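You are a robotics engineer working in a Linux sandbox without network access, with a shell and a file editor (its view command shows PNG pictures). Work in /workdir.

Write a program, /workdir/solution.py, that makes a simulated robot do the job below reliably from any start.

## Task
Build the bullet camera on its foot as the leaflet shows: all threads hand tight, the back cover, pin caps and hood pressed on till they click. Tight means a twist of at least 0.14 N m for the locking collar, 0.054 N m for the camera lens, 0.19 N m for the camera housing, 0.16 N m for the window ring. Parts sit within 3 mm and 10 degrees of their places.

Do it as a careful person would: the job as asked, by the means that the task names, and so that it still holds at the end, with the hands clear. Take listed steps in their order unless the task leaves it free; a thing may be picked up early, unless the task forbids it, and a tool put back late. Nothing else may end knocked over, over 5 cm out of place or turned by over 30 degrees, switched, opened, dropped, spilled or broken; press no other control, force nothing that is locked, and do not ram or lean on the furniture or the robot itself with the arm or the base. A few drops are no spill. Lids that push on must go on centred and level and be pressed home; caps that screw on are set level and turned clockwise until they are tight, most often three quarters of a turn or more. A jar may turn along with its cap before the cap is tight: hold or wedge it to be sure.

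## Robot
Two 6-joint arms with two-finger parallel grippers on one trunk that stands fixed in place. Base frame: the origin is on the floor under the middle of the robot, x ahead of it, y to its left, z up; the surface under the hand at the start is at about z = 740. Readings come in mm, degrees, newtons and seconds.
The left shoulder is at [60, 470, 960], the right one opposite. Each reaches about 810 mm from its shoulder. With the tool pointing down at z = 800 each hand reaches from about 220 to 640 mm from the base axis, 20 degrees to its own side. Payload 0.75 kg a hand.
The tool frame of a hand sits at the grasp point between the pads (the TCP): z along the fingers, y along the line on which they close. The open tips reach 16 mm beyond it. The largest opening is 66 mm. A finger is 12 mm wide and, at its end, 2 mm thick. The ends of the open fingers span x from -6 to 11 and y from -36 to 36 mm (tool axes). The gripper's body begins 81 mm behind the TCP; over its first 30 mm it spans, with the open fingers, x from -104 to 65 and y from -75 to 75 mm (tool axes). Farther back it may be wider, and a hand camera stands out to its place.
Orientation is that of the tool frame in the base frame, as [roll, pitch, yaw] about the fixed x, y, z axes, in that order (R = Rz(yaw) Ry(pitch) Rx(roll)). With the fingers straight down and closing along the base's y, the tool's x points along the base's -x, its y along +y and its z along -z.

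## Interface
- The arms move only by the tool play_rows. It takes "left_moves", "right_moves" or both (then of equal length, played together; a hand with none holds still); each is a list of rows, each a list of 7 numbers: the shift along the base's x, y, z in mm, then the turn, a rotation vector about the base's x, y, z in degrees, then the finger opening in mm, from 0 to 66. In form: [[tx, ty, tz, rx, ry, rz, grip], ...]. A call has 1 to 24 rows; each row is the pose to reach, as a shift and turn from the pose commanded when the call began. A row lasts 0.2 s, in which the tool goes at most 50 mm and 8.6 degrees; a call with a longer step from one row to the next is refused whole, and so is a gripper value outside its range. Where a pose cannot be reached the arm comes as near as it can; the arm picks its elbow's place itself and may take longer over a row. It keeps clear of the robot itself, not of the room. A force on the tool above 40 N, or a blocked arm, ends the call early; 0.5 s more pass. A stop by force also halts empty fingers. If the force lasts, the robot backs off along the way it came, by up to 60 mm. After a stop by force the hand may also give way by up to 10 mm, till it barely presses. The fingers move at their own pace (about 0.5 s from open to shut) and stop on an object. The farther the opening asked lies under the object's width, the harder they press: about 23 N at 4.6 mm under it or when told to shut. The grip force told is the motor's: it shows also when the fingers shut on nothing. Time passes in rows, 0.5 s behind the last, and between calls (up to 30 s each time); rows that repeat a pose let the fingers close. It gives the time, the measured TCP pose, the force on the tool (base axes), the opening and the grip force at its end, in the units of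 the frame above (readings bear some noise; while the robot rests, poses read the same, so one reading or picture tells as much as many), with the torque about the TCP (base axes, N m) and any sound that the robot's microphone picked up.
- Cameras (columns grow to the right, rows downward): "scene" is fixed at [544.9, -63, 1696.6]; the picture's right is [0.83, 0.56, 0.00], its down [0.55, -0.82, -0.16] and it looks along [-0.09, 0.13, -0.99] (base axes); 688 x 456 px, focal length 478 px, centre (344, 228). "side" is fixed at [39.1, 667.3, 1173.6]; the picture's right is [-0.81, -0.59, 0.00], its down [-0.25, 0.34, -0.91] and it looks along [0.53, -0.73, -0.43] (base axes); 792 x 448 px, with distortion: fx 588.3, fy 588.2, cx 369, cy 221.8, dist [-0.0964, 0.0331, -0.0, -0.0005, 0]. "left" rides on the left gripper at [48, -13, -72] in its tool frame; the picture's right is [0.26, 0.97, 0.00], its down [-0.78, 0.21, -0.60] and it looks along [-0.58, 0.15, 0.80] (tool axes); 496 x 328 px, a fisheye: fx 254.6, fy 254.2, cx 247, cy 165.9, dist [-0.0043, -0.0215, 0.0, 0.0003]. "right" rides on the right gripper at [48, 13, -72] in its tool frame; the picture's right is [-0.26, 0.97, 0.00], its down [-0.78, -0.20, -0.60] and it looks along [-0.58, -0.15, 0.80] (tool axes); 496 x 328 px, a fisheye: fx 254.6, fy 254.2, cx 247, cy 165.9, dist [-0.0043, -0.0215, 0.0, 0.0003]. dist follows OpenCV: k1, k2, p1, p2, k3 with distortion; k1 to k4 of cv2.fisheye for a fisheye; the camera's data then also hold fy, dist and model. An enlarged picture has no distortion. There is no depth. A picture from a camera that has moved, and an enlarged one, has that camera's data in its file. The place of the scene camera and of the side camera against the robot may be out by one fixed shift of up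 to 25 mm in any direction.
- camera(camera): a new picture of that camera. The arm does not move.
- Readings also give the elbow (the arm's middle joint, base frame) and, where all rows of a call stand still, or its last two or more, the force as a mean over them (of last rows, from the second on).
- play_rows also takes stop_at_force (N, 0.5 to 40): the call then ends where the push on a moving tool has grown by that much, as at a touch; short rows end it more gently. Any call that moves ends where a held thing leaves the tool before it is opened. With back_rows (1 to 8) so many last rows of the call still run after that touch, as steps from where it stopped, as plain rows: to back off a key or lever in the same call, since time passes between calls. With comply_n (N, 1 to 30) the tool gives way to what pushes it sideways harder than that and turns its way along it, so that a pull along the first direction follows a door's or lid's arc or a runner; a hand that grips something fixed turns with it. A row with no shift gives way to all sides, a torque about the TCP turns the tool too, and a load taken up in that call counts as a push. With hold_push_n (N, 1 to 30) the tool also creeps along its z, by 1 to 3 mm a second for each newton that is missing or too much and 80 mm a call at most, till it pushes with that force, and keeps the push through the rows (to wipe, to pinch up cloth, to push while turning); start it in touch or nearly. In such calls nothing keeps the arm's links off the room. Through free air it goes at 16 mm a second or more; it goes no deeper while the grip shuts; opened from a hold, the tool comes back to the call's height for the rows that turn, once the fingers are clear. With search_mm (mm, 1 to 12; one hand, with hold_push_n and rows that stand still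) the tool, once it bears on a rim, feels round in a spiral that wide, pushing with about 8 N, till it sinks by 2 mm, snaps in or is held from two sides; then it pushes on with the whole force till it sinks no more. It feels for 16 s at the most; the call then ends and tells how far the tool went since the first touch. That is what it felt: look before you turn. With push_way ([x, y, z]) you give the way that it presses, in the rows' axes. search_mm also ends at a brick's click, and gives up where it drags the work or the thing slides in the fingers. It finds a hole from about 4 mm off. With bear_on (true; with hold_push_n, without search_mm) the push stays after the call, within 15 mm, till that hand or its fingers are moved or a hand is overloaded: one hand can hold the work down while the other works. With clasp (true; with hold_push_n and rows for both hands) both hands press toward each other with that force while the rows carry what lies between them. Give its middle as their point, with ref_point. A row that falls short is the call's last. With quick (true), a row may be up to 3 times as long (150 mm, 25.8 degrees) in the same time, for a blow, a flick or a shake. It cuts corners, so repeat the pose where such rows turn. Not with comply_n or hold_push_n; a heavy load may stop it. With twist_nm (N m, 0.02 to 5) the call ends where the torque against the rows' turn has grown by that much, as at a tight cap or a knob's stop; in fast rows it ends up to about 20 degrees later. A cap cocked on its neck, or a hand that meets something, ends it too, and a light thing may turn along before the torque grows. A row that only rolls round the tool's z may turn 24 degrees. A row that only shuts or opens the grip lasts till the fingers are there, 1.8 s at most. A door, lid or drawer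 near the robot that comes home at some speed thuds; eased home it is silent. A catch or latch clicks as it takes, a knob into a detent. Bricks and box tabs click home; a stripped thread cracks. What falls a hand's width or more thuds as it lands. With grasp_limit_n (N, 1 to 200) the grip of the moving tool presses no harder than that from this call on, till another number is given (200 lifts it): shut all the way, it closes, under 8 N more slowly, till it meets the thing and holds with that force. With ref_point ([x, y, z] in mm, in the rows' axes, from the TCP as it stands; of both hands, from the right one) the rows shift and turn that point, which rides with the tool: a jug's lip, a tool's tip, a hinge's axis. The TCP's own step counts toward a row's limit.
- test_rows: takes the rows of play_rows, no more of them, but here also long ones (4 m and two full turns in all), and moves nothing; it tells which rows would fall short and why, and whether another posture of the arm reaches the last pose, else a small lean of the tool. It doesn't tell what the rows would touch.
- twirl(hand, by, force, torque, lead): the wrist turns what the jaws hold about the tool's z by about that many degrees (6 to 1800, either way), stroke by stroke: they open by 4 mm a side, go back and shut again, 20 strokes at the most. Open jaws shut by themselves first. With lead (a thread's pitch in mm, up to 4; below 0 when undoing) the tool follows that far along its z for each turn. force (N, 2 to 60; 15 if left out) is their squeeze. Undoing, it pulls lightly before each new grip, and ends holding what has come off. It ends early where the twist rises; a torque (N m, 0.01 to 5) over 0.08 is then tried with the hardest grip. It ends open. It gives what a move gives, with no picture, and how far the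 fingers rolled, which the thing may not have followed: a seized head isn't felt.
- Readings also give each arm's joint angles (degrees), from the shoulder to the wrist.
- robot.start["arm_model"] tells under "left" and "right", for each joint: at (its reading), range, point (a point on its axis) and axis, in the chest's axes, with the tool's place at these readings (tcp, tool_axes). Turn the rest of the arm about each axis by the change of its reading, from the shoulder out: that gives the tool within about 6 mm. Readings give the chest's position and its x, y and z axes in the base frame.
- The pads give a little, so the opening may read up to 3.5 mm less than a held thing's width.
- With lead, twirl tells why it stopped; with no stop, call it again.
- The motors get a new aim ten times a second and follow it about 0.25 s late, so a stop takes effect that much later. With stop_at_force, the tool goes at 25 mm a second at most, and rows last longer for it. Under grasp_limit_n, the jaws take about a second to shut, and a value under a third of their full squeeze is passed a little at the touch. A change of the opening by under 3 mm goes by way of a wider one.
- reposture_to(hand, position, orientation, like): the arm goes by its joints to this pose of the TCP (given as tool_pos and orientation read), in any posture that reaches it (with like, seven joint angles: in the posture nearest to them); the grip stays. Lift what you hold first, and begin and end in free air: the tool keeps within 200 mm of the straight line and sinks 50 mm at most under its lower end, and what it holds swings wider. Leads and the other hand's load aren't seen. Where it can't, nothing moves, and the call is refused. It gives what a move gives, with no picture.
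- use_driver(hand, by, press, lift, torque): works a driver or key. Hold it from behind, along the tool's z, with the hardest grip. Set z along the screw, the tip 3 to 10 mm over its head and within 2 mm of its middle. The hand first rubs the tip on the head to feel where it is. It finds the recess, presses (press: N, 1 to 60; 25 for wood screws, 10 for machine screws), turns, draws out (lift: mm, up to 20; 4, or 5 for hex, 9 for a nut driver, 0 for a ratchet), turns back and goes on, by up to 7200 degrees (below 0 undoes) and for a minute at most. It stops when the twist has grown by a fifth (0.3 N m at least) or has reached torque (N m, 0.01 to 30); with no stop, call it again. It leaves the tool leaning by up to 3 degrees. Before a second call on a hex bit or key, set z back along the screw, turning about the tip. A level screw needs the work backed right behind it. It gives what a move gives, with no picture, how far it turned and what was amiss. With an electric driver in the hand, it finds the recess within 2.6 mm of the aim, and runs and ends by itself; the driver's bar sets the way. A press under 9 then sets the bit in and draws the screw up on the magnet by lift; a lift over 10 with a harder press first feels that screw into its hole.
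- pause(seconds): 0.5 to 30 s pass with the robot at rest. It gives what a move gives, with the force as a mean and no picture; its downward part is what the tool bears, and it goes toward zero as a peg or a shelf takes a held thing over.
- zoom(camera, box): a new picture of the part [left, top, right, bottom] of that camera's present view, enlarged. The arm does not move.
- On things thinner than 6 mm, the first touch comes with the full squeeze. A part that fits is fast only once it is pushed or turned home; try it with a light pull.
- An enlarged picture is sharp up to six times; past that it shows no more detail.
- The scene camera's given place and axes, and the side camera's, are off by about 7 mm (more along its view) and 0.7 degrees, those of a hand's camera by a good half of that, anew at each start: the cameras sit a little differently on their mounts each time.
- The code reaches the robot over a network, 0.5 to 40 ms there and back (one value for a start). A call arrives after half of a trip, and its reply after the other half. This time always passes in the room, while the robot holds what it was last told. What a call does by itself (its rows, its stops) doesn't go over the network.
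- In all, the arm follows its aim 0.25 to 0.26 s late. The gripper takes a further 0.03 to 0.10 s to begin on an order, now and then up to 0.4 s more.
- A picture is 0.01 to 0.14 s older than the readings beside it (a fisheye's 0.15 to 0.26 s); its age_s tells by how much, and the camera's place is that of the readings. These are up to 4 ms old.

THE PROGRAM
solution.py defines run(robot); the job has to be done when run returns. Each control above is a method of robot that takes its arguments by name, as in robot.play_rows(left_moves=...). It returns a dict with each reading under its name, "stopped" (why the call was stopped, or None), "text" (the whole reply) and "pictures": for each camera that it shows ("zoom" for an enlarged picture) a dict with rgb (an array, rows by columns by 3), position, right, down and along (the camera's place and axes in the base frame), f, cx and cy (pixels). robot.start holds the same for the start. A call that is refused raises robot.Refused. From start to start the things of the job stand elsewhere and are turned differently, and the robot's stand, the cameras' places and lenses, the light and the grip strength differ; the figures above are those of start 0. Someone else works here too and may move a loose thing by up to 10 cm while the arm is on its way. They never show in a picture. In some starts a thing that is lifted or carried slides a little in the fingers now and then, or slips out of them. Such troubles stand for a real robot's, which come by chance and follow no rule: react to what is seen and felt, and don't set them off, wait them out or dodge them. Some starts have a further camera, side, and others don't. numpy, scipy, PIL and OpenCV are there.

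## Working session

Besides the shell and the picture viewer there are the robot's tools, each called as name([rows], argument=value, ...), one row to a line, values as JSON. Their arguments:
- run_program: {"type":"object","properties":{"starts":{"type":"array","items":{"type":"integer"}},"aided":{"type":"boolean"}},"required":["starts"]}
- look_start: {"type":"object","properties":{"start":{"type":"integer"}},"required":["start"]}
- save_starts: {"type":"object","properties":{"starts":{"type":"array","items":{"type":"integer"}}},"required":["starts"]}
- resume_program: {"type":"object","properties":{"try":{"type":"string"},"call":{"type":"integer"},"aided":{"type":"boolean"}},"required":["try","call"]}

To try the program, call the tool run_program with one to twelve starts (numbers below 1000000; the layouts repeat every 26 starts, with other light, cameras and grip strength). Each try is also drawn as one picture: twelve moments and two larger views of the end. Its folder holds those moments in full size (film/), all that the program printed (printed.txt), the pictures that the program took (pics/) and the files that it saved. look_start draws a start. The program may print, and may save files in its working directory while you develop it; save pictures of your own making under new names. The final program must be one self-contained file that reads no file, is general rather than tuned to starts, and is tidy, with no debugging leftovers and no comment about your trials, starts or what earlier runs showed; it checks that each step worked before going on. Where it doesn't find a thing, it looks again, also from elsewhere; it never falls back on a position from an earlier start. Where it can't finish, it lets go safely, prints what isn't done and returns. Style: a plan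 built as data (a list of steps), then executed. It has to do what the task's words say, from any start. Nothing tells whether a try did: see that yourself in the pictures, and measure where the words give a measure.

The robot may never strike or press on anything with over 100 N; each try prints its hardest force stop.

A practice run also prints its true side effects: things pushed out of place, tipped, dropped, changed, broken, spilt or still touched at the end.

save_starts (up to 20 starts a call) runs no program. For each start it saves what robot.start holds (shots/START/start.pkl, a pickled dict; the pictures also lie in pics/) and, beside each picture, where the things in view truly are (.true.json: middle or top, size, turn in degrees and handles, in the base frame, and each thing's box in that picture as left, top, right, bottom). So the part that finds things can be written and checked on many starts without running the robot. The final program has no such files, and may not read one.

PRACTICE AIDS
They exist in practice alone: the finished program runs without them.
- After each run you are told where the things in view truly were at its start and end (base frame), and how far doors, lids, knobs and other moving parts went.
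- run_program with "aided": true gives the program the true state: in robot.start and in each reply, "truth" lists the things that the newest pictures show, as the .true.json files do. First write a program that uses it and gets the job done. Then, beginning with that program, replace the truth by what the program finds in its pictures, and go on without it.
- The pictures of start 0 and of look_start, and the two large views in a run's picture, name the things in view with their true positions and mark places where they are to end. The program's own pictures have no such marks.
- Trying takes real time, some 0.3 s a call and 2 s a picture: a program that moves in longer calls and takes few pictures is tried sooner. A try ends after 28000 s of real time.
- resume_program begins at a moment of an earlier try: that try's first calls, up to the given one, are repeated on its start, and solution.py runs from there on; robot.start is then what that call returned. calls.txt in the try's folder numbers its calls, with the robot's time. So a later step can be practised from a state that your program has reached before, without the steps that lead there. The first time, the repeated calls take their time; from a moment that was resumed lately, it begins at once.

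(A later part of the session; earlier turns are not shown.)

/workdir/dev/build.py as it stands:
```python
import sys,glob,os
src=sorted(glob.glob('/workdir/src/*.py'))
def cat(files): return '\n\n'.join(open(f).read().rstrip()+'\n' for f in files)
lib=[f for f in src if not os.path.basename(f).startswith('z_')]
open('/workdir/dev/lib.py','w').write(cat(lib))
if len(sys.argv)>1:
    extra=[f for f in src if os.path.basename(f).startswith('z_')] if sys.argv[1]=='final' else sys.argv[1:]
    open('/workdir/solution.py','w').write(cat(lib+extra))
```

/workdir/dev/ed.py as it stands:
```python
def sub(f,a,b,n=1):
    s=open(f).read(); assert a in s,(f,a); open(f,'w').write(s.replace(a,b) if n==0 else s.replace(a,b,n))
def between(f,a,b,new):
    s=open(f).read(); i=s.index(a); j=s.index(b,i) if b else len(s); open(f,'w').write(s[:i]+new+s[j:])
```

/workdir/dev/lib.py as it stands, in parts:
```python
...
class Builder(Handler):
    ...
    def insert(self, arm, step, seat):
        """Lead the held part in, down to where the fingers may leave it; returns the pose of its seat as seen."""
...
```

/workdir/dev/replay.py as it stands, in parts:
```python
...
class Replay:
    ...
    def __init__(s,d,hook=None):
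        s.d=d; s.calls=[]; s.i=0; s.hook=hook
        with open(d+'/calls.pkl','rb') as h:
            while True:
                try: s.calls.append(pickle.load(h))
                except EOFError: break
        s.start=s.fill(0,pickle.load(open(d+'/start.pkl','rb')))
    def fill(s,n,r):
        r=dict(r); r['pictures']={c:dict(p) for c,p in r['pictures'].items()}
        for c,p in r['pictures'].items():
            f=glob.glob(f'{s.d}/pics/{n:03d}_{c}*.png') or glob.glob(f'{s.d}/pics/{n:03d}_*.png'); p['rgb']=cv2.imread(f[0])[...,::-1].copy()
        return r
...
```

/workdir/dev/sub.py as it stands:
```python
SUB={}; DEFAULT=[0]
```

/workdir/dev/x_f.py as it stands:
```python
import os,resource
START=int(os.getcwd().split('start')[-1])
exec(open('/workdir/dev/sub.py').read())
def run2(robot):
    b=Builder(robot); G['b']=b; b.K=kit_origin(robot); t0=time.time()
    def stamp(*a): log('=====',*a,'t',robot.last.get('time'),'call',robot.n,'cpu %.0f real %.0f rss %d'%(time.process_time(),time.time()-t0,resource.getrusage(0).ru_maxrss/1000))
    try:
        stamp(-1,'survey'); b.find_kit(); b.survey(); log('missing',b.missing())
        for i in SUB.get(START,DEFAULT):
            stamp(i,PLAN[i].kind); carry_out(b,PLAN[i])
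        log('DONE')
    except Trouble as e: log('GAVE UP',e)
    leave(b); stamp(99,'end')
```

```bash
cd /workdir && cat src/k1_bench.py src/k2_finding.py src/k3_handling.py
```

```text
# ---------------------------------------------------------------- both arms at the table

class Bench:
    """The two arms and what is known of the things before them."""

    def __init__(self, robot):
        self.robot = robot
        self.sounds = []
        self.arms = [Arm(robot, hand, self.sounds) for hand in ("left", "right")]
        self.parts = [Part("foot", pose(), fitted=True)]
        self.clutter = None
        self.site = pose()                  # where the foot stands

    def other(self, arm):
        return self.arms[arm is self.arms[0]]

    def terrain(self, *without):
        return Terrain([p for p in self.parts if p not in without and all(p is not arm.held for arm in self.arms)], self.clutter)

    def screens(self, *parts, reach=110):
        """What may hide those parts."""
        for arm in self.arms:
            if arm.held:
                arm.held.T = arm.T @ arm.hold
        near = [(p.shape, p.T) for p in self.parts if p not in parts and norm(p.middle - parts[-1].middle) < reach]
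        return near + [(SHAPES["kit"], pose())] * bool(parts[-1].points[:, 2].min() < -3)

    def travel(self, arm, goal, polite=False):
        """Go over everything to a pose of the tool; unless polite, have the other arm get out of the way."""
        load = apply(arm.hold, cloud(arm.held.kind, 4)) if arm.held else np.zeros((0, 3))
        path, other = route(arm, goal, self.terrain(), load), self.other(arm)
        swept = np.vstack([np.linspace(a, b, 2 + int(np.abs(b - a).max() / 5)) for a, b in zip([arm.q, *path], path)])
        if not polite and clearance(arm, swept, other, [other.q]) < 115:
            self.park(other)
        arm.follow(path)

    def park(self, arm):
        if np.abs(arm.q - arm.park).max() > 4:
            self.travel(arm, arm.model.tool(arm.park), polite=True)

    def watch(self, arm, poses):
        """Have the other hand look at the foot from the side, clear of this arm at those poses of its tool."""
        other, point, work = self.other(arm), self.site[:3, 3] + 85 * UP, arm.model.joints(np.array(poses))
        options = np.array(list(itertools.product((270, 300, 330), (0, -12, -24, 12), (17, 23, 29), (10, 20, 30))))
        eyes = np.array([eye_pose(other, point, distance, heading(other, point) + other.side * yaw, dip, tilt)
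                         for distance, yaw, dip, tilt in options])
        joints = other.model.joints(eyes)
        costs = strain(other, eyes) + np.abs(options - (270, 0, 17, 30)) @ (0.01, 0.03, 0.06, 0.02)
        costs += (np.abs(joints - other.q).max(1) > 4) + 20 * (self.terrain().room(lift(-12) @ eyes, int(WIDEST)) < 12)
        for i in np.argsort(costs)[:np.isfinite(costs).sum()]:
            if clearance(other, [joints[i]], arm, work) > 125:
                if np.abs(joints[i] - other.q).max() > 4:
                    other.opening = WIDEST
                    self.travel(other, eyes[i], polite=True)
                    self.sight(other)
                return
        self.park(other)

    def sight(self, arm, search=12):
        """Take a wide picture, and learn from the mat and its fixtures where the hand truly is."""
        arm.shift(np.zeros(3))
        view, found = arm.view(), []
        shape = landmarks(tuple(p.kind for p in self.parts if p.on_stand and p is not arm.held))
        believed, doubt = view.T, 4 * arm.model.doubt(view.q) + np.diag([1, 1, 0, 0, 0, 0.1]) ** 2
        if arm.held:
            view.screens.append((arm.held.shape, arm.T @ arm.hold))
        for roll in (0, -2.5, 2.5, -5, 5)[:1 + 4 * (search > 20)]:
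            view.T = believed @ turn(z=roll)
            found.append(locate(view, shape, doubt, search, (10, 8, 6, 5, 4, 3, 2.5, 2, 2)))
            if found[-1].share > 0.75:
                break
        best = max(found, key=lambda f: f.share)
        dbg("sight", arm.hand, best.share, best.count, gap(believed, best.T))
        view.T, view.slop, view.fields = believed, (0.4, 0.4), {}
        if best.share > 0.5 and best.count > 60:
            arm.model.learn(view.q, best.T, best.weight)
            view.T = best.T
        return view
# ---------------------------------------------------------------- looking for the parts

# Where the left hand looks from (place, yaw and tilt of the tool); the right hand's looks are their mirror images.
LOOKS = (((-235, 130, 190), -10, -12), ((-120, 120, 150), -55, 0), ((-190, 230, 170), -80, 0), ((-225, 300, 190), 0, -10),
         ((-50, 300, 170), -10, 0), ((10, 200, 170), -20, 8), ((-40, 170, 130), -70, 15), ((-130, 20, 140), -10, 15),
         ((-35, 35, 175), -45, 30))


class Finder(Bench):
    """Finds the mat and the parts that lie about on it."""

    def find_kit(self):
        """Put both arms' models into the frame of the mat."""
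        for x, y, z in ((320, 240, 1000), (400, 200, 1080), (280, 330, 1080)):
            views = []
            for arm in self.arms:
                arm.follow([inverse(inv(arm.shoulder) @ tool_pose((x, y * arm.side, z), -20 * arm.side, 0), arm.side)])
            for arm in self.arms:
                arm.shift(np.zeros(3))
                views.append(arm.view())
            picture = self.robot.camera(camera="scene")["pictures"]["scene"]
            kit = find_mat(views + [View(picture, camera_pose(picture))])
            if kit is not None:
                break
        else:
            raise Trouble("the kit's mat is not in sight")
        for arm in self.arms:
            arm.model = Calibration(arm.side, inv(kit) @ arm.shoulder, arm.mount0)
            arm.follow([arm.park])
        self.parts += [Part(kind, pose(at)) for kind, at in STANDS.items()]

    def look_round(self, arm, stray):
        """Pictures of this arm's half of the mat, from places that stray that far from the usual ones."""
        views, terrain, mirror = [], self.terrain(), (1, arm.side, 1)
        for i, (point, yaw, tilt) in enumerate(LOOKS):
            new = len(arm.model.sightings) < 2
            T = tool_pose(np.add(point, stray) * mirror, yaw * arm.side, tilt)
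            while terrain.room(lift(-35) @ within_reach(arm, T)[None], int(WIDEST)) < 12:
                T = lift(10) @ T
            arm.opening = 40 if new and i == 1 else WIDEST
            self.travel(arm, within_reach(arm, T))
            if new:
                arm.shift(np.zeros(3))
                arm.sight_fingers()
            views.append(self.sight(arm, 60 if new else 12))
        self.park(arm)
        return views

    def viewpoints(self, part):
        """Two arms and poses of their tools that show the part from near by, from different sides."""
        point, terrain, around, options = part.middle, self.terrain(), self.terrain(part), []
        grid = np.array(list(itertools.product((140, 180, 230), range(-120, 121, 15), (-15, 0, 15, 30))))
        for arm in self.arms:
            eyes = np.array([eye_pose(arm, point, distance + KINDS[part.kind].width / 2, heading(arm, point) + yaw, 54 - tilt, tilt)
                             for distance, yaw, tilt in grid])
            rays = unit(apply_all(eyes, arm.model.mount[None, :3, 3]) - point)
            hidden = (around.above(point + rays * np.arange(6, 130, 2)[:, None], 3) < 0).any(1)
            costs = strain(arm, eyes) + grid[:, 0] / 30 + np.abs(grid[:, 2] - 10) / 20 + 8 * hidden
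            costs[terrain.room(lift(-12) @ eyes, int(WIDEST)) < 12] = np.inf
            options += [(cost, arm, eye, ray[0]) for cost, eye, ray in zip(costs, eyes, rays) if np.isfinite(cost)]
        options = sorted(options, key=lambda option: option[0])[:150]
        if len(options) < 2:
            return []
        pair = min(itertools.combinations(options, 2),
                   key=lambda pair: pair[0][0] + pair[1][0] + 8 * max(0.0, pair[0][3] @ pair[1][3] - 0.55))
        return [option[1:3] for option in pair]

    def inspect(self, part):
        """Settle from two close pictures how a part lies; returns whether it is there at all."""
        views = []
        for arm, eye in self.viewpoints(part):
            arm.opening = WIDEST
            self.travel(arm, eye)
            wide = self.sight(arm)
            views.append(arm.view(part.middle, 32 + KINDS[part.kind].width))
            views[-1].T, views[-1].slop = wide.T @ inv(camera_pose(wide.lens)) @ camera_pose(views[-1].lens), (0.5, 0.5)
        if views:
            part.quality, part.T = examine(part.kind, views, part.middle * (1, 1, 0), 5 + 0.1 * KINDS[part.kind].width,
                                           [part.T[:3, :3], *postures(part.kind)], [p for p in self.parts if p is not part])
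            dbg("inspected", part.kind, Fit(part.T, part.quality, 0, None, np.zeros((2, 3))), part.T, views)
        return part.quality > 0.45

    def missing(self):
        return [name for name, kind in KINDS.items() for _ in range(kind.count - sum(p.kind == name for p in self.parts))]

    def survey(self, attempt=0):
        """Look over the whole mat: check the parts that are known, and find those that are not."""
        stray = 12 * min(attempt, 3) * (rot(UP * 130 * attempt)[:, 0] + UP / 2)
        views, mistaken = [view for arm in self.arms for view in self.look_round(arm, stray)], []
        for part in [p for p in self.parts if not p.fitted]:
            quality, _ = polish(part.kind, nearest_views(views, part.kind, part.middle), part.T, (1, 1, 0.5), 1, self.screens(part))
            dbg("checked", part.kind, quality)
            if quality < 0.38:
                self.parts.remove(part)
        for _ in range(4):
            found, self.clutter = find_parts(views, self.parts, self.missing(), mistaken)
            self.parts += found
            dbg("found", *found)
            doubted = [part for part in found if part.quality < 0.75 or angle(part.T[:3, 2], UP) > 3]
            wrong = [part for part in doubted if not self.inspect(part)]
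            self.parts, mistaken = [p for p in self.parts if p not in wrong], mistaken + wrong
            if not wrong:
                break
# ---------------------------------------------------------------- handling parts

@dataclass
class Leg:
    """One carry of a part: its grasp at the start, and the pose in which it is to end."""
    cost: float
    part: Part
    arm: Arm
    tool: np.ndarray
    width: float
    opening: float
    goal: np.ndarray
    last: bool


class Handler(Finder):
    """Takes parts up and sets them down."""

    def free_spots(self, part, terrain):
        """Places on the mat, within reach of both arms, with the most room round them."""
        between = np.mean([arm.model.base[:2, 3] for arm in self.arms], 0)
        xs, ys = np.meshgrid(np.arange(MAT[0][0] + 40, -50, 8), between[1] + np.arange(-180, 181, 8))
        spots = np.c_[xs.ravel(), ys.ravel(), 0 * xs.ravel()]
        room = cv2.distanceTransform((terrain.heights < 1).astype(np.uint8), cv2.DIST_L2, 5)[terrain.cells(spots)]
        room -= KINDS[part.kind].width / 2
        scores = np.minimum(room, 45) - 0.12 * np.abs(spots[:, 1] - between[1]) - 0.03 * spots[:, 0]
        chosen = []
        for i in np.argsort(-scores):
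            if len(chosen) < 2 and room[i] > 10 and all(norm(spots[i] - spot) > 50 for spot in chosen):
                chosen.append(spots[i])
        return chosen

    def rests(self, part, terrain):
        """The poses in which a part can be laid down to be taken anew, the upright ones first."""
        if part.kind in STANDS:
            return [pose(STANDS[part.kind])]
        turns = [np.eye(3)] + [rot(rot(UP * yaw)[:, 0] * KINDS[part.kind].lying[0]) for yaw in range(0, 360, 45)]
        spots = np.array(self.free_spots(part, terrain))
        return [pose(origin, R) for R in turns for origin in rested(part.kind, R, spots)] if len(spots) else []

    def holds(self, part, T, terrain):
        return holds(self.arms, part.kind, T, terrain, length(part.kind) - KINDS[part.kind].height + 25)

    def plan(self, part, target, finish, relay=False):
        """The next carry on the way to the target pose, where finish is the table of costs; with relay, one to a rest."""
        symmetry, terrain = KINDS[part.kind].symmetry, self.terrain(part)
        start, stops = self.holds(part, part.T, terrain), [(finish, 0.0)]

        def leg(goal, end, further):
            cost, (arm, *cell), last = cheapest_leg(start.costs, end, symmetry)
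            tool, width, opening = (table[tuple(cell)] for table in (start.poses, start.widths, start.openings))
            goal = goal @ turn(z=YAWS[last] - YAWS[cell[1]])
            return Leg(cost + further, part, self.arms[arm], tool, width, opening, goal, end is finish)

        best = leg(target, finish, np.inf if relay else 0.0)
        for T in self.rests(part, terrain):
            upright = T[2, 2] > 0.99
            detour = KINDS[part.kind].detour * (1 if upright else 1.5)
            if best.cost > start.costs.min() + finish.min() + detour:
                table = self.holds(part, T, terrain).costs
                for i in range(len(YAWS) // symmetry if symmetry and upright else 1):
                    turned = np.roll(table, -i, -1)
                    further = detour + min(cheapest_leg(turned, end, symmetry)[0] + rest for end, rest in stops[:1 if upright else None])
                    best = min(best, leg(T @ turn(z=YAWS[i]), turned, further), key=lambda leg: leg.cost)
                    if upright and i % 3 == 0:
                        stops.append((turned, further))
        return best

    def close_look(self, arm, part):
        """Correct the pose of a part that lies before the fingers."""
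        self.sight(arm)
        view = arm.view(part.middle, 20 + 0.6 * max(KINDS[part.kind].width, length(part.kind)))
        upright = part.T[2, 2] > 0.999
        for search in (4, 12):
            quality, T = polish(part.kind, [view], part.T, (3, 3, 0.7), 0.5 if upright else 2, self.screens(part), search)
            dbg("seen", part.kind, Fit(T, quality, 0, None, np.zeros((1, 3))), part.T, [view])
            if quality > 0.45:
                part.T = T
                return
        raise Lost(f"the {part.kind} is not where it was")

    def pick(self, leg):
        """Take a part as the leg says; returns False if it has to be planned anew."""
        arm, part = leg.arm, leg.part
        grasp, before = inv(part.T) @ leg.tool, part.T
        up = unit(UP - leg.tool[:3, 1] * leg.tool[2, 1])
        over = ((part.points - apply(leg.tool, GRIP)) @ up).max() + 6
        arm.opening = leg.opening
        self.travel(arm, within_reach(arm, pose(up * (over + 6)) @ leg.tool @ lift(-12)))
        self.close_look(arm, part)
        change = gap(before, part.T)
        if norm(change[:3]) > 6 or norm(change[3:]) > 10:
            return False
        tool = part.T @ grasp
        point, back = apply(tool, GRIP), leeway(part.kind, part.T, tool)
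        if back.any():
            arm.glide(pose(back + up * (over + 3)) @ tool)
            arm.glide(pose(back + up * 4) @ tool)
            arm.settle(point + back + UP, across=0.6)
            for share in (0.7, 0.45, 0.2):
                arm.nudge(point + share * back + UP)
        elif leg.opening - leg.width < 11 or self.terrain(part).room(tool[None], int(leg.opening)) < 6:
            arm.glide(pose(up * (over + 3)) @ tool)
            arm.settle(point + up * over, across=0.6, band=(-1.5, 3))
            if up[2] < 0.995:
                arm.glide(pose(up * 4) @ tool)
            arm.lower(point + 3 * up)
        else:
            arm.glide(pose(up * 4) @ tool)
        if arm.settle(point, across=0.8, band=(-0.9, 0.9)):
            arm.close(FULL)
            dbg("closed", arm.width, -arm.miss(point))
        if not leg.width - 4 < arm.width < leg.width + 1:
            self.withdraw(arm, part, leg.opening, over + 10)
            return False
        arm.take(part, leg.width)
        arm.glide(within_reach(arm, lift(20) @ arm.T))
        return True

    def measure_held(self, arm, views):
        """Find from pictures how the part sits in the fingers."""
        part = arm.held
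        others = self.screens(part)
        found = held_pose(part.kind, views, part.T, arm.T @ pose(GRIP), others)
        dbg("held", part.kind, found, part.T, views)
        if found.share < 0.3:
            raise Trouble(f"the {part.kind} does not sit in the fingers as it should")
        if not KINDS[part.kind].symmetry:
            found.T[:3, :3] = swing(part.T[:3, 2], found.T[:3, 2]) @ part.T[:3, :3]
        part.T, arm.hold = found.T, inv(arm.T) @ found.T

    def withdraw(self, arm, part, opening, rise):
        """Open the fingers and take them away from the part."""
        arm.grip(opening)
        tool, back = arm.T, leeway(part.kind, part.T, arm.T)
        for share in (0.3, 0.6, 1) if back.any() else ():
            arm.nudge(apply(tool, GRIP) + share * back)
        arm.glide(within_reach(arm, pose(back + rise * unit(UP - tool[:3, 1] * tool[2, 1])) @ tool))

    def let_go(self, arm, spare, rise):
        part, arm.held = arm.held, None
        part.T = arm.T @ arm.hold
        self.withdraw(arm, part, min(WIDEST, round(arm.span + spare)), rise)

    def set_down(self, arm, goal):
        part = arm.held
        self.travel(arm, lift(14) @ goal @ inv(arm.hold))
        self.sight(arm)
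        middle = apply(arm.T @ arm.hold, UP * length(part.kind) / 2)
        with contextlib.suppress(Trouble):
            self.measure_held(arm, [arm.view(middle, 16 + 0.55 * max(KINDS[part.kind].width, length(part.kind)))])
        if within_limits(arm, goal @ inv(arm.hold), 4):
            arm.glide(lift(5) @ goal @ inv(arm.hold))
        point = arm.hold[:3, 3]
        if part.kind in STANDS:
            arm.settle(goal[:3, 3] + 4 * UP, point, across=0.8, band=(-2, 2))
        arm.lower(np.r_[apply(arm.T, point)[:2], goal[2, 3] - 0.5], point)
        self.let_go(arm, 16, length(part.kind) - KINDS[part.kind].height + 20)
        part.T = pose((*part.T[:2, 3], goal[2, 3]), swing(part.T[:3, 2], goal[:3, 2]) @ part.T[:3, :3])
        if goal[2, 2] < 0.99 and not self.inspect(part):
            raise Lost(f"the {part.kind} has rolled away")

    def put_aside(self, arm):
        """Lay the held part down in the easiest way."""
        part, terrain = arm.held, self.terrain()
        goals = np.array([T @ turn(z=yaw) for T in self.rests(part, terrain) for yaw in YAWS])
        tools = goals @ inv(arm.hold)
        costs = strain(arm, tools) + 4 * (goals[:, 2, 2] < 0.99) + 3 * (1 + tools[:, 2, 2])
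        costs += 20 * (terrain.room(lift(1) @ tools, int(min(WIDEST, arm.span + 16))) == 0)
        if not np.isfinite(costs).any():
            raise Trouble(f"the {part.kind} cannot be laid down")
        self.set_down(arm, goals[costs.argmin()])
```

```bash
cd /workdir && cat src/i_bench.py src/j_planning.py src/g_gripper.py src/e_kinematics.py
```

```text
# ---------------------------------------------------------------- what lies on the table

@dataclass(frozen=True)
class Kind:
    height: float                           # where on its axis the fingers take it
    width: float                            # how wide it is there
    colours: str
    symmetry: int = 0                       # in how many turns it fits; 0 for any
    count: int = 1
    lying: tuple = (90,)                    # how far it is tilted when it has fallen over
    detour: float = 5                       # what it costs to stand it down on the way

    @property
    def shades(self):
        return [COLOURS.index(name) for name in self.colours.split()]


KINDS = {
    "power": Kind(-0.5, 44.6, "green yellow", 1), "sensor": Kind(-0.5, 44.6, "blue", 1),
    "infrared": Kind(-0.5, 44.6, "red", 1), "seal": Kind(1, 56, "orange red"),
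    "cover": Kind(36.5, 49.4, "white", 2, lying=(47, 112), detour=12), "housing": Kind(42, 56, "white"), "hood": Kind(19, 62, "white", 1),
    "window": Kind(12.5, 56, "dark"), "lens": Kind(20, 16, "dark"), "collar": Kind(7, 29.8, "dark white"),
    "cap": Kind(8.5, 9, "yellow", count=2), "spacer": Kind(7.5, 9, "white", count=4),
}


@dataclass(eq=False)
class Part:
    kind: str
    T: np.ndarray
    fitted: bool = False
    quality: float = 1.0                    # how well the pictures bore out its pose

    @property
    def shape(self):
        return SHAPES[self.kind]

    @property
    def points(self):
        return apply(self.T, cloud(self.kind))

    @property
    def middle(self):
        return apply(self.T, UP * length(self.kind) / 2)

    @property
    def on_stand(self):
        return self.kind in STANDS and norm(gap(self.T, pose(STANDS[self.kind]))) < 2.5


@functools.lru_cache(None)
def landmarks(stocked):
    """The mat and its fixtures, with those kinds of parts on their stands."""
    shape = Shape().include(SHAPES["kit"], pose()).include(SHAPES["foot"], pose())
    for kind in stocked:
        shape.include(SHAPES[kind], pose(STANDS[kind]))
    return shape


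@functools.lru_cache(None)
def cloud(kind, step=1.2):
    return SHAPES[kind].surface(step, slice(1, None) if kind == "kit" else slice(None))


def length(kind):
    return cloud(kind)[:, 2].max()


def ground(points, margin=0):
    """The height of the mat or the table at those points."""
    lows, highs = np.transpose(MAT)
    return np.where(((lows - margin < points[..., :2]) & (points[..., :2] < highs + margin)).all(-1), 0.0, TABLE)


class Terrain:
    """The height of everything on the table, on a 1 mm grid in the kit's frame."""

    CORNER, SIZE = np.array([-420, -620]), np.array([800, 1240])
    MARGINS = (1, 3, 6, 12)

    def __init__(self, parts, clutter=None):
        self.heights = np.full(self.SIZE, TABLE, np.float32)
        for corner in itertools.product((0, 1), (0, 1), [0]) if clutter is not None else ():
            self.heights[self.cells(clutter + corner)] = 70
        (x0, y0), (x1, y1) = np.transpose(MAT) - self.CORNER
        self.heights[x0:x1 + 1, y0:y1 + 1] = 0
        for points in [cloud("kit"), cloud("stands")] + [part.points for part in parts]:
            np.maximum.at(self.heights, self.cells(points), points[:, 2])
        self.widened = {}

    def cells(self, points):
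        cells = np.clip(np.rint(points[..., :2] - self.CORNER).astype(int), 0, self.SIZE - 1)
        return cells[..., 0], cells[..., 1]

    def above(self, points, margin):
        """How high the points are over all that lies within margin of them."""
        if margin not in self.widened:
            disc = cv2.getStructuringElement(cv2.MORPH_ELLIPSE, (2 * margin + 1,) * 2)
            self.widened[margin] = cv2.dilate(self.heights, disc)
        return points[..., 2] - self.widened[margin][self.cells(points)]

    def room(self, poses, opening):
        """For each tool pose: the widest of the margins that the gripper keeps, or 0."""
        fingers, body = (apply_all(poses, points) for points in gripper_points(opening))
        room = np.zeros(len(poses))
        for margin in self.MARGINS:
            wide = max(6, margin)
            free = (self.above(fingers, margin).min(1) > 0.4) & (self.above(body, wide).min(1) > 2 + margin / 2)
            room[free] = margin
        return room
# ---------------------------------------------------------------- choosing grasps

# Grasps form a table. Its columns go round the part's axis; its rows are tilts of a grip on the sides, then two grips on the ends.
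TILTS, YAWS = np.arange(-55, 126, 5), np.arange(0, 360, 10)
TURNS = np.array([[grasp_pose(0, yaw, tilt) for yaw in YAWS] for tilt in TILTS])
END_GRIPS = np.array([[tool_pose((0, 0, 0), yaw, 90, roll) @ pose(-GRIP) for yaw in YAWS] for roll in (-90, 90)])


def strain(arm, poses):
    """How awkward tool poses are for an arm; infinite where it cannot take them."""
    q = arm.model.joints(poses)
    spare = np.minimum(q - LOWEST, HIGHEST - q)
    cost = (np.maximum(1 - spare / (18, 20, 29, 66, 21, 26), 0) ** 2 * (2, 3, 4.2, 3.5, 3, 2.5)).sum(-1)
    return np.where((spare > 0).all(-1), cost + (q[..., 3] / 70) ** 2, np.inf)


def within_limits(arm, poses, grace):
    q = arm.model.joints(poses)
    return ((q > LOWEST - grace) & (q < HIGHEST + (grace, 1, grace, grace, grace, grace))).all()


def opening_for(kind, spare=13):
    return int(min(WIDEST, round(KINDS[kind].width + spare)))


def leeway(kind, T, poses):
    """How far back from those poses the fingers come and go, if the part at T nearly fills them."""
    return unit(np.cross(T[:3, 2], poses[..., :3, 1])) * 22 * (KINDS[kind].width > WIDEST - 6)


@dataclass
class Holds:
    """The table of grasps of a part in one pose: each arm's cost, the tool's pose, the width gripped and the opening."""
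    costs: np.ndarray
    poses: np.ndarray
    widths: np.ndarray
    openings: np.ndarray


def holds(arms, kind, T, terrain, rise, spares=(13, 7), climb=5.5):
    """All ways to hold a part at T and rise from there. To clear the terrain, the fingers may take it up to climb higher."""
    poses = np.vstack([T @ lift(KINDS[kind].height) @ TURNS, T @ lift(length(kind) / 2) @ END_GRIPS])
    widths = np.r_[np.full(len(TURNS), KINDS[kind].width), np.full(len(END_GRIPS), length(kind))][:, None] + 0 * YAWS
    lean = np.degrees(np.arccos(np.clip(-poses[..., 2, 2], -1, 1)))
    costs = np.array([np.maximum(strain(arm, poses), 0.5 * strain(arm, lift(rise) @ poses)) for arm in arms])
    costs += np.where(lean < 58, (lean / 38) ** 2 + 6 * poses[..., 2, 1] ** 2, np.inf)
    costs[:, len(TURNS):] += 1 if KINDS[kind].width < 20 else np.inf
    best, openings, climbs = np.full(lean.shape, np.inf), 0 * widths, np.zeros((*lean.shape, 3))
    for (i, spare), width in itertools.product(enumerate(spares), np.unique(widths)):
        cells = np.nonzero(np.isfinite(costs).any(0) & (widths == width) & (best > 3 * i))
        opening, tools = int(min(WIDEST, round(width + spare))), poses[cells]
        fingers = apply_all(tools, gripper_points(opening)[0])
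        up = np.clip(1.4 - terrain.above(fingers, 1).min(1), 0, climb)
        shifts = 0.7 * up[:, None] * tools[:, :3, 2] * (1, 1, 0) * (T[2, 2] > 0.9)
        shifts[:, 2] = up = np.clip(1.4 - terrain.above(fingers + shifts[:, None], 1).min(1), 0, climb)
        tools[:, :3, 3] += shifts
        room = terrain.room(tools, opening)
        if leeway(kind, T, tools).any():
            tools[:, :3, 3] += leeway(kind, T, tools)
            room = np.minimum(room, terrain.room(tools, opening))
        extra = np.where(room > 0, np.interp(room, Terrain.MARGINS, (6, 2, 0.6, 0)), np.inf) + 3 * i + (up / 3) ** 2
        better = extra < best[cells]
        cells = tuple(index[better] for index in cells)
        best[cells], openings[cells], climbs[cells] = extra[better], opening, shifts[better]
    poses[..., :3, 3] += climbs
    return Holds(costs + best, poses, widths, openings)


def cheapest_leg(start, end, symmetry):
    """The best way to carry between two cost tables: its cost, the grasp, and its yaw at the end."""
    period = len(YAWS) // symmetry if symmetry else 1
    ends = end.reshape(*end.shape[:2], -1, period)
    total = start + np.tile(ends.min(2), len(YAWS) // period)
    arm, tilt, yaw = np.unravel_index(total.argmin(), total.shape)
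    return total[arm, tilt, yaw], (arm, tilt, yaw), ends[arm, tilt, :, yaw % period].argmin() * period + yaw % period


def within_reach(arm, T):
    """T, drawn in towards the shoulder if the arm would be stretched too far."""
    for _ in range(40):
        if arm.model.joints(T)[2] > LOWEST[2] + 1:
            break
        T = pose(4 * unit((arm.model.base - T)[:3, 3] * (1, 1, 0))) @ T
    return T


def route(arm, goal, terrain, load):
    """Joint readings along the lowest way to a tool pose that passes well over everything."""
    points = np.vstack([*gripper_points(int(arm.opening)), load])[::3]
    ends = arm.T, goal
    for level in np.arange(min(T[2, 3] for T in ends), 300, 20):
        rises = [max(least, level - T[2, 3]) for least, T in zip((0, 12), ends)]
        ups = [[arm.model.joints(within_reach(arm, lift(z) @ T)) for z in np.linspace(0, rise, int(rise / 15) + 2)]
               for rise, T in zip(rises, ends)]
        swept = apply_all(arm.model.tool(np.linspace(ups[0][-1], ups[1][-1], 16)), points)
        away = max(norm(swept[0, :, :2] - swept[-1, :, :2], axis=1))
        if away < 8 or terrain.above(swept, 12).min() > 14:
            break
    return ups[0][1:] + ups[1][::-1]


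def clearance(arm, path, other, poses):
    """How near one arm comes to the other, each at any of its list of joint readings."""
    return cdist(arm.skeleton(np.array(path)).reshape(-1, 3), other.skeleton(np.array(poses)).reshape(-1, 3)).min()


def eye_pose(arm, point, distance, yaw, dip, tilt):
    """The tool's pose from which its camera sees the point, looking towards yaw and down by dip."""
    T = tool_pose((0, 0, 0), yaw, tilt)
    return pose(point - distance * rot(UP * yaw) @ rot((0, dip, 0))[:, 0] - apply(T, arm.model.mount[:3, 3])) @ T


def heading(arm, point):
    return np.degrees(np.arctan2(*(point - arm.model.base[:3, 3])[1::-1]))
# ---------------------------------------------------------------- the gripper, in its tool frame

GRIP = np.array([3.8, 0.0, 12.5])           # where the pads take hold
TIP = np.array([8.7, 0.0, 15.0])            # the lowest edge of the fingers when they lean
WIDEST, FULL = 66.0, 200.0                  # the largest opening, and no limit on the squeeze
GRIPPER_CORE = np.array([(0, 0, -z) for z in (0, 50, 100, 150)] + [(0, 55, -85), (0, -55, -85), (-90, 0, -120), (45, 0, -90)])


@functools.lru_cache(None)
def gripper_shape(opening, padding=0.0):
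    s = Shape()
    for side in (-1, 1):
        tip = itertools.product((-1.1 - padding, 8.7 + padding), (-padding, 2 + padding), [15 + padding])
        root = itertools.product((-17 - padding, 18 + padding), (4.4 - padding, 21.4 + padding), [-30])
        s.block([(x, side * (opening / 2 + y), z) for x, y, z in (*tip, *root)])
    for side in (-1, 1):
        s.box((-26, 19 if padding else 30), side * (opening / 2 + np.array([4, 28])), (-75, -30), edges=False)
    s.box((-30, 20), (-77, 77), (-100, -72), edges=False)
    if not padding:
        s.box((20, 66), (-25, 25), (-110, -64), edges=False)
        s.box((-115, -25), (-25, 25), (-140, -95), edges=False)
        s.box((-32, 32), (-35, 35), (-260, -100), edges=False)
    return s


def finger_edges(opening):
    s = Shape(1.2)
    seen = (unit((1, 0, -1)),) * 2
    for side in (-1, 1):
        for a, b in (((-1.1, 0, 15), (-16.95, 4.47, -30)), ((-1.1, 0, 15), (8.7, 0, 15)),
                     ((8.7, 1.97, 15), (18.02, 21.35, -30))):
            s.line(*((x, side * (opening / 2 + y), z) for x, y, z in (a, b)), seen)
    return s


def grasp_pose(height, yaw, tilt):
    """The tool's pose in the frame of a part that it holds at that height of its axis."""
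    return tool_pose((0, 0, height), yaw, tilt) @ pose(-GRIP)


@functools.lru_cache(None)
def gripper_points(opening):
    """Points on the fingers, and points on the rest of the gripper."""
    shape = gripper_shape(opening)
    tips = np.vstack(shape.facets[:2]).reshape(-1, 3)
    return np.vstack([np.unique(tips, axis=0), shape.surface(5, slice(2))]), shape.surface(14, slice(2, None))
# ---------------------------------------------------------------- kinematics

ELBOW_OFFSET, LINK, WRIST = 59.55, 300.0, 199.45
UPPER = float(np.hypot(ELBOW_OFFSET, LINK))
LOWEST = np.array([-166, -91, 27, -146, 16, -164])
HIGHEST = np.array([166, 68.5, 146, 146, 116, 164])


def hinge(axis, degrees):
    c, s = np.cos(np.radians(degrees)), np.sin(np.radians(degrees))
    R = np.zeros(np.shape(degrees) + (3, 3))
    i, j = (axis + 1) % 3, (axis + 2) % 3
    R[..., axis, axis], R[..., i, i], R[..., j, j], R[..., j, i], R[..., i, j] = 1, c, c, s, -s
    return R


def forward(q, side):
    """Tool pose, joint axes and joint places, from the shoulder; side is 1 left and -1 right."""
    q = np.asarray(q, float)
    R, p = np.eye(3), np.zeros(q.shape[:-1] + (3,))
    axes, places = [], []
    links = (0, 0, 0), (ELBOW_OFFSET, 0, LINK), (0, 0, LINK), (0, 0, 0), (0, 0, 0), (0, 0, WRIST)
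    for i, (axis, link) in enumerate(zip((2, 1, 1, 2, 1, 2), links)):
        sense = -side if axis == 2 else 1
        R = R @ hinge(axis, sense * q[..., i])
        axes.append(sense * R[..., axis])
        places.append(p)
        p = p + R @ np.array(link, float)
    T = np.zeros(q.shape[:-1] + (4, 4))
    T[..., :3, :3], T[..., :3, 3], T[..., 3, 3] = R, p, 1
    return T, np.stack(axes, -2), np.stack(places, -2)


def inverse(T, side):
    """Joint angles for tool poses; a pose out of reach gets a straight elbow."""
    wrist = T[..., :3, 3] - WRIST * T[..., :3, 2]
    heading = np.degrees(np.arctan2(wrist[..., 1], wrist[..., 0]))
    bend = np.arccos(np.clip(((wrist ** 2).sum(-1) - UPPER ** 2 - LINK ** 2) / (2 * UPPER * LINK), -1, 1))
    lean = (np.arctan2(norm(wrist[..., :2], axis=-1), wrist[..., 2])
            - np.arctan2(LINK * np.sin(bend), UPPER + LINK * np.cos(bend)))
    crook = np.arctan2(ELBOW_OFFSET, LINK)
    M = np.swapaxes(hinge(2, heading) @ hinge(1, np.degrees(lean + bend)), -1, -2) @ T[..., :3, :3]
    return np.degrees(np.stack([
        -side * np.radians(heading), lean - crook, bend + crook,
        -side * np.arctan2(M[..., 1, 2], M[..., 0, 2]), np.arccos(np.clip(M[..., 2, 2], -1, 1)),
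        -side * np.arctan2(M[..., 2, 1], -M[..., 2, 0])], -1))


def loads(q, side):
    """Rough torque of the arm's own weight on each joint, N m."""
    T, axes, places = forward(q, side)
    masses = ((2, 0.8, 0.7 * places[..., 2, :]), (3, 0.7, 0.4 * places[..., 2, :] + 0.6 * places[..., 3, :]),
              (6, 0.8, T[..., :3, 3] - 125 * T[..., :3, 2]))
    return sum((np.arange(6) < joints) * (axes * np.cross(at[..., None, :] - places, -0.00981 * kg * UP)).sum(-1)
               for joints, kg, at in masses)


def tool_pose(point, yaw, tilt, roll=0.0):
    """Fingers down, leaning by tilt towards yaw; at roll 0 the camera is on the side they come from."""
    return pose(point) @ turn(z=yaw) @ turn(y=180 - tilt) @ turn(z=roll)
```

```bash
cd /workdir && echo 'SUB={}; DEFAULT=range(16)' > dev/sub.py && python dev/build.py dev/exp.py dev/x_f.py && ls runs/035_start4/pics | wc -l && grep -c . runs/035_start4/calls.txt && grep -n zoom runs/035_start4/calls.txt | head -50 | cut -c1-80 | tail -12; ls runs/035_start4/pics | tail -8; free -m; df -h /workdir | tail -1; du -sh runs
```

```text
192
347
258:258 379.9 s zoom
259:259 379.9 s zoom
285:285 417.0 s zoom
286:286 417.0 s zoom
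300:300 442.9 s zoom
301:301 443.0 s zoom
316:316 470.5 s zoom
317:317 470.5 s zoom
329:329 494.5 s zoom
330:330 494.5 s zoom
343:343 519.9 s zoom
344:344 519.9 s zoom
365_zoom.json
365_zoom.png
366_zoom.json
366_zoom.png
380_zoom.json
380_zoom.png
381_zoom.json
381_zoom.png
               total        used        free      shared  buff/cache   available
Mem:            3984         338        3543          13         333        3645
Swap:              0           0           0
/dev/vda        252G  3.7G   78G   5% /
2.0G	runs
```

```bash
cd /workdir && grep ===== runs/035_start*/log.txt; python - <<'E'
import sys; sys.path.insert(0,'dev')
from ed import *
sub('dev/replay.py',"s.start=s.fill","s.files=[f for f in sorted(glob.glob(d+'/pics/*.png'),key=lambda f:int(os.path.basename(f).split('_')[0])) if '/000_' not in f]\n        s.start=s.fill")
sub('dev/replay.py',"f=glob.glob(f'{s.d}/pics/{n:03d}_{c}*.png') or glob.glob(f'{s.d}/pics/{n:03d}_*.png'); p['rgb']=cv2.imread(f[0])[...,::-1].copy()","f=s.files.pop(0) if n else f'{s.d}/pics/000_{c}.png'; assert c in f,(n,c,f); p['rgb']=cv2.imread(f)[...,::-1].copy()")
E
time python dev/replay.py 035_start4 cur; cat /tmp/rp_start4/log.txt | grep -v '^sight' | cut -c1-160 | tail -60
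```

```text
runs/035_start0/log.txt:===== -1 survey t 0.0 call 0 cpu 1 real 0 rss 98
runs/035_start0/log.txt:===== 0 collar t 154.3 call 99 cpu 45 real 163 rss 361
runs/035_start0/log.txt:===== 99 end t 783.6 call 539 cpu 134 real 716 rss 361
runs/035_start4/log.txt:===== -1 survey t 0.0 call 0 cpu 1 real 0 rss 98
runs/035_start4/log.txt:===== 0 collar t 254.9 call 156 cpu 82 real 268 rss 369
runs/035_start4/log.txt:===== 99 end t 529.1 call 347 cpu 101 real 556 rss 369
runs/035_start8/log.txt:===== -1 survey t 0.0 call 0 cpu 1 real 0 rss 98
runs/035_start8/log.txt:===== 0 collar t 239.3 call 147 cpu 61 real 234 rss 358
runs/035_start8/log.txt:===== 99 end t 1006.9 call 638 cpu 207 real 935 rss 358
call 133: camera instead of play_rows
===== -1 survey t 0.0 call 0 cpu 1 real 0 rss 101
checked seal 0.74
checked power 0.78
checked sensor 0.62
checked infrared 0.67
found hood q0.95 [   6. -281.   24.] t0 y84 TRUE 5 -280 -0.5 y86 t0
found window q0.87 [ -39. -142.    8.] t0 y0 TRUE -39 -142 0.0 y87 t0
found collar q0.94 [-27. -61.   6.] t0 y0 TRUE -27 -61 0.0 y-112 t0
found cover q0.65 [-239.  117.   20.] t44 y148 TRUE -239 117 -19.0 y146 t45
found housing q0.84 [-225. -102.   24.] t16 y0 TRUE -225 -102 -3.0 y-75 t16
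found cap q0.86 [  98. -294.    6.] t0 y0 TRUE 96 -292 0.0 y-88 t0
found spacer q0.86 [-112.  -78.    6.] t0 y-0 TRUE -112 -78 -0.5 y180 t0
found spacer q0.75 [ 52. -26.   6.] t0 y0 TRUE 52 -26 -0.5 y142 t0
found spacer q0.71 [-205. -191.    6.] t0 y0 TRUE -204 -191 -0.5 y136 t0
found lens q0.61 [ 152. -258.   -3.] t96 y-2 TRUE 149 -257 -15.0 y73 t90
found cap q0.47 [-217.  190.   -4.] t0 y-0 TRUE -218 190 -12.0 y9 t90
found spacer q0.57 [-236.  298.   -3.] t26 y0 TRUE -236 296 -10.5 y-14 t0
inspected v1 cover 0.64/0 [0. 0. 0. 0. 0. 0.] at [-217.2  101.2   -7.2] tilt 44.2 TRUE -239 117 -19.0 y146 t45
inspected v3 housing 0.90/0 [0. 0. 0. 0. 0. 0.] at [-217.1 -103.7   -1.7] tilt 16.7 TRUE -225 -102 -3.0 y-75 t16
inspected v5 spacer 0.92/0 [0. 0. 0. 0. 0. 0.] at [-205.4 -191.3    0. ] tilt 0.0 TRUE -204 -191 -0.5 y136 t0
inspected v7 lens 0.72/0 [0. 0. 0. 0. 0. 0.] at [ 145.2 -269.6   -0.3] tilt 88.5 TRUE 149 -257 -15.0 y73 t90
inspected v9 cap 0.56/0 [0. 0. 0. 0. 0. 0.] at [-224.3  188.9   -5.7] tilt 91.0 TRUE -218 190 -12.0 y9 t90
inspected v11 spacer 0.67/0 [0. 0. 0. 0. 0. 0.] at [-237.2  296.8   -9.9] tilt 0.0 TRUE -236 296 -10.5 y-14 t0
missing []
===== 0 collar t 203.7 call 130 cpu 70 real 69 rss 260
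plan spacer [ 52. -26.   6.] tilt 0 cost 10.4 left lean 30 grasp 30 w 9.0 22.0 to [-162.  -49.    0.] t0 t 203.7
real	1m16.618s
user	1m15.922s
sys	0m0.795s
```

```bash
cd /workdir && cat > dev/chk.py <<'E'
"""chk.py [file]: undefined globals, unknown attributes, unused definitions"""
import ast,sys,builtins,dis,types,re
f=sys.argv[1] if len(sys.argv)>1 else '/workdir/dev/lib.py'
src=open(f).read(); m=types.ModuleType('m'); sys.modules['m']=m; code=compile(src,f,'exec'); exec(code,m.__dict__)
def walk(c):
    yield c
    for k in c.co_consts:
        if isinstance(k,types.CodeType): yield from walk(k)
for c in walk(code):
    for i in dis.get_instructions(c):
        if i.opname=='LOAD_GLOBAL' and i.argval not in m.__dict__ and not hasattr(builtins,i.argval) and i.argval!='dbg': print('UNDEFINED',i.argval,'in',c.co_name)
tree=ast.parse(src); stored={n.attr for n in ast.walk(tree) if isinstance(n,ast.Attribute) and isinstance(n.ctx,ast.Store)}
for v in m.__dict__.values():
    if isinstance(v,type) and v.__module__=='m': stored|=set(dir(v))|set(getattr(v,'__annotations__',{}))
for n in ast.walk(tree):
    if isinstance(n,ast.Attribute) and isinstance(n.value,ast.Name) and n.value.id in('self','arm','part','step','leg','other','builder','view','found','strokes','terrain') and n.attr not in stored and not hasattr([],n.attr): print('ATTR',n.value.id,n.attr,n.lineno)
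names=[n.name for n in ast.walk(tree) if isinstance(n,(ast.FunctionDef,ast.ClassDef))]+[k for k in m.__dict__ if k.isupper()]
for n in names:
    if len(re.findall(r'\b'+n+r'\b',src))<2 and not n.startswith('__'): print('UNUSED',n)
E
python dev/chk.py; cat dev/sub.py; tail -3 solution.py
```

```text
UNUSED wrap
UNUSED Builder
UNUSED carry_out
UNUSED find_kit
SUB={}; DEFAULT=range(16)
        log('DONE')
    except Trouble as e: log('GAVE UP',e)
    leave(b); stamp(99,'end')
```

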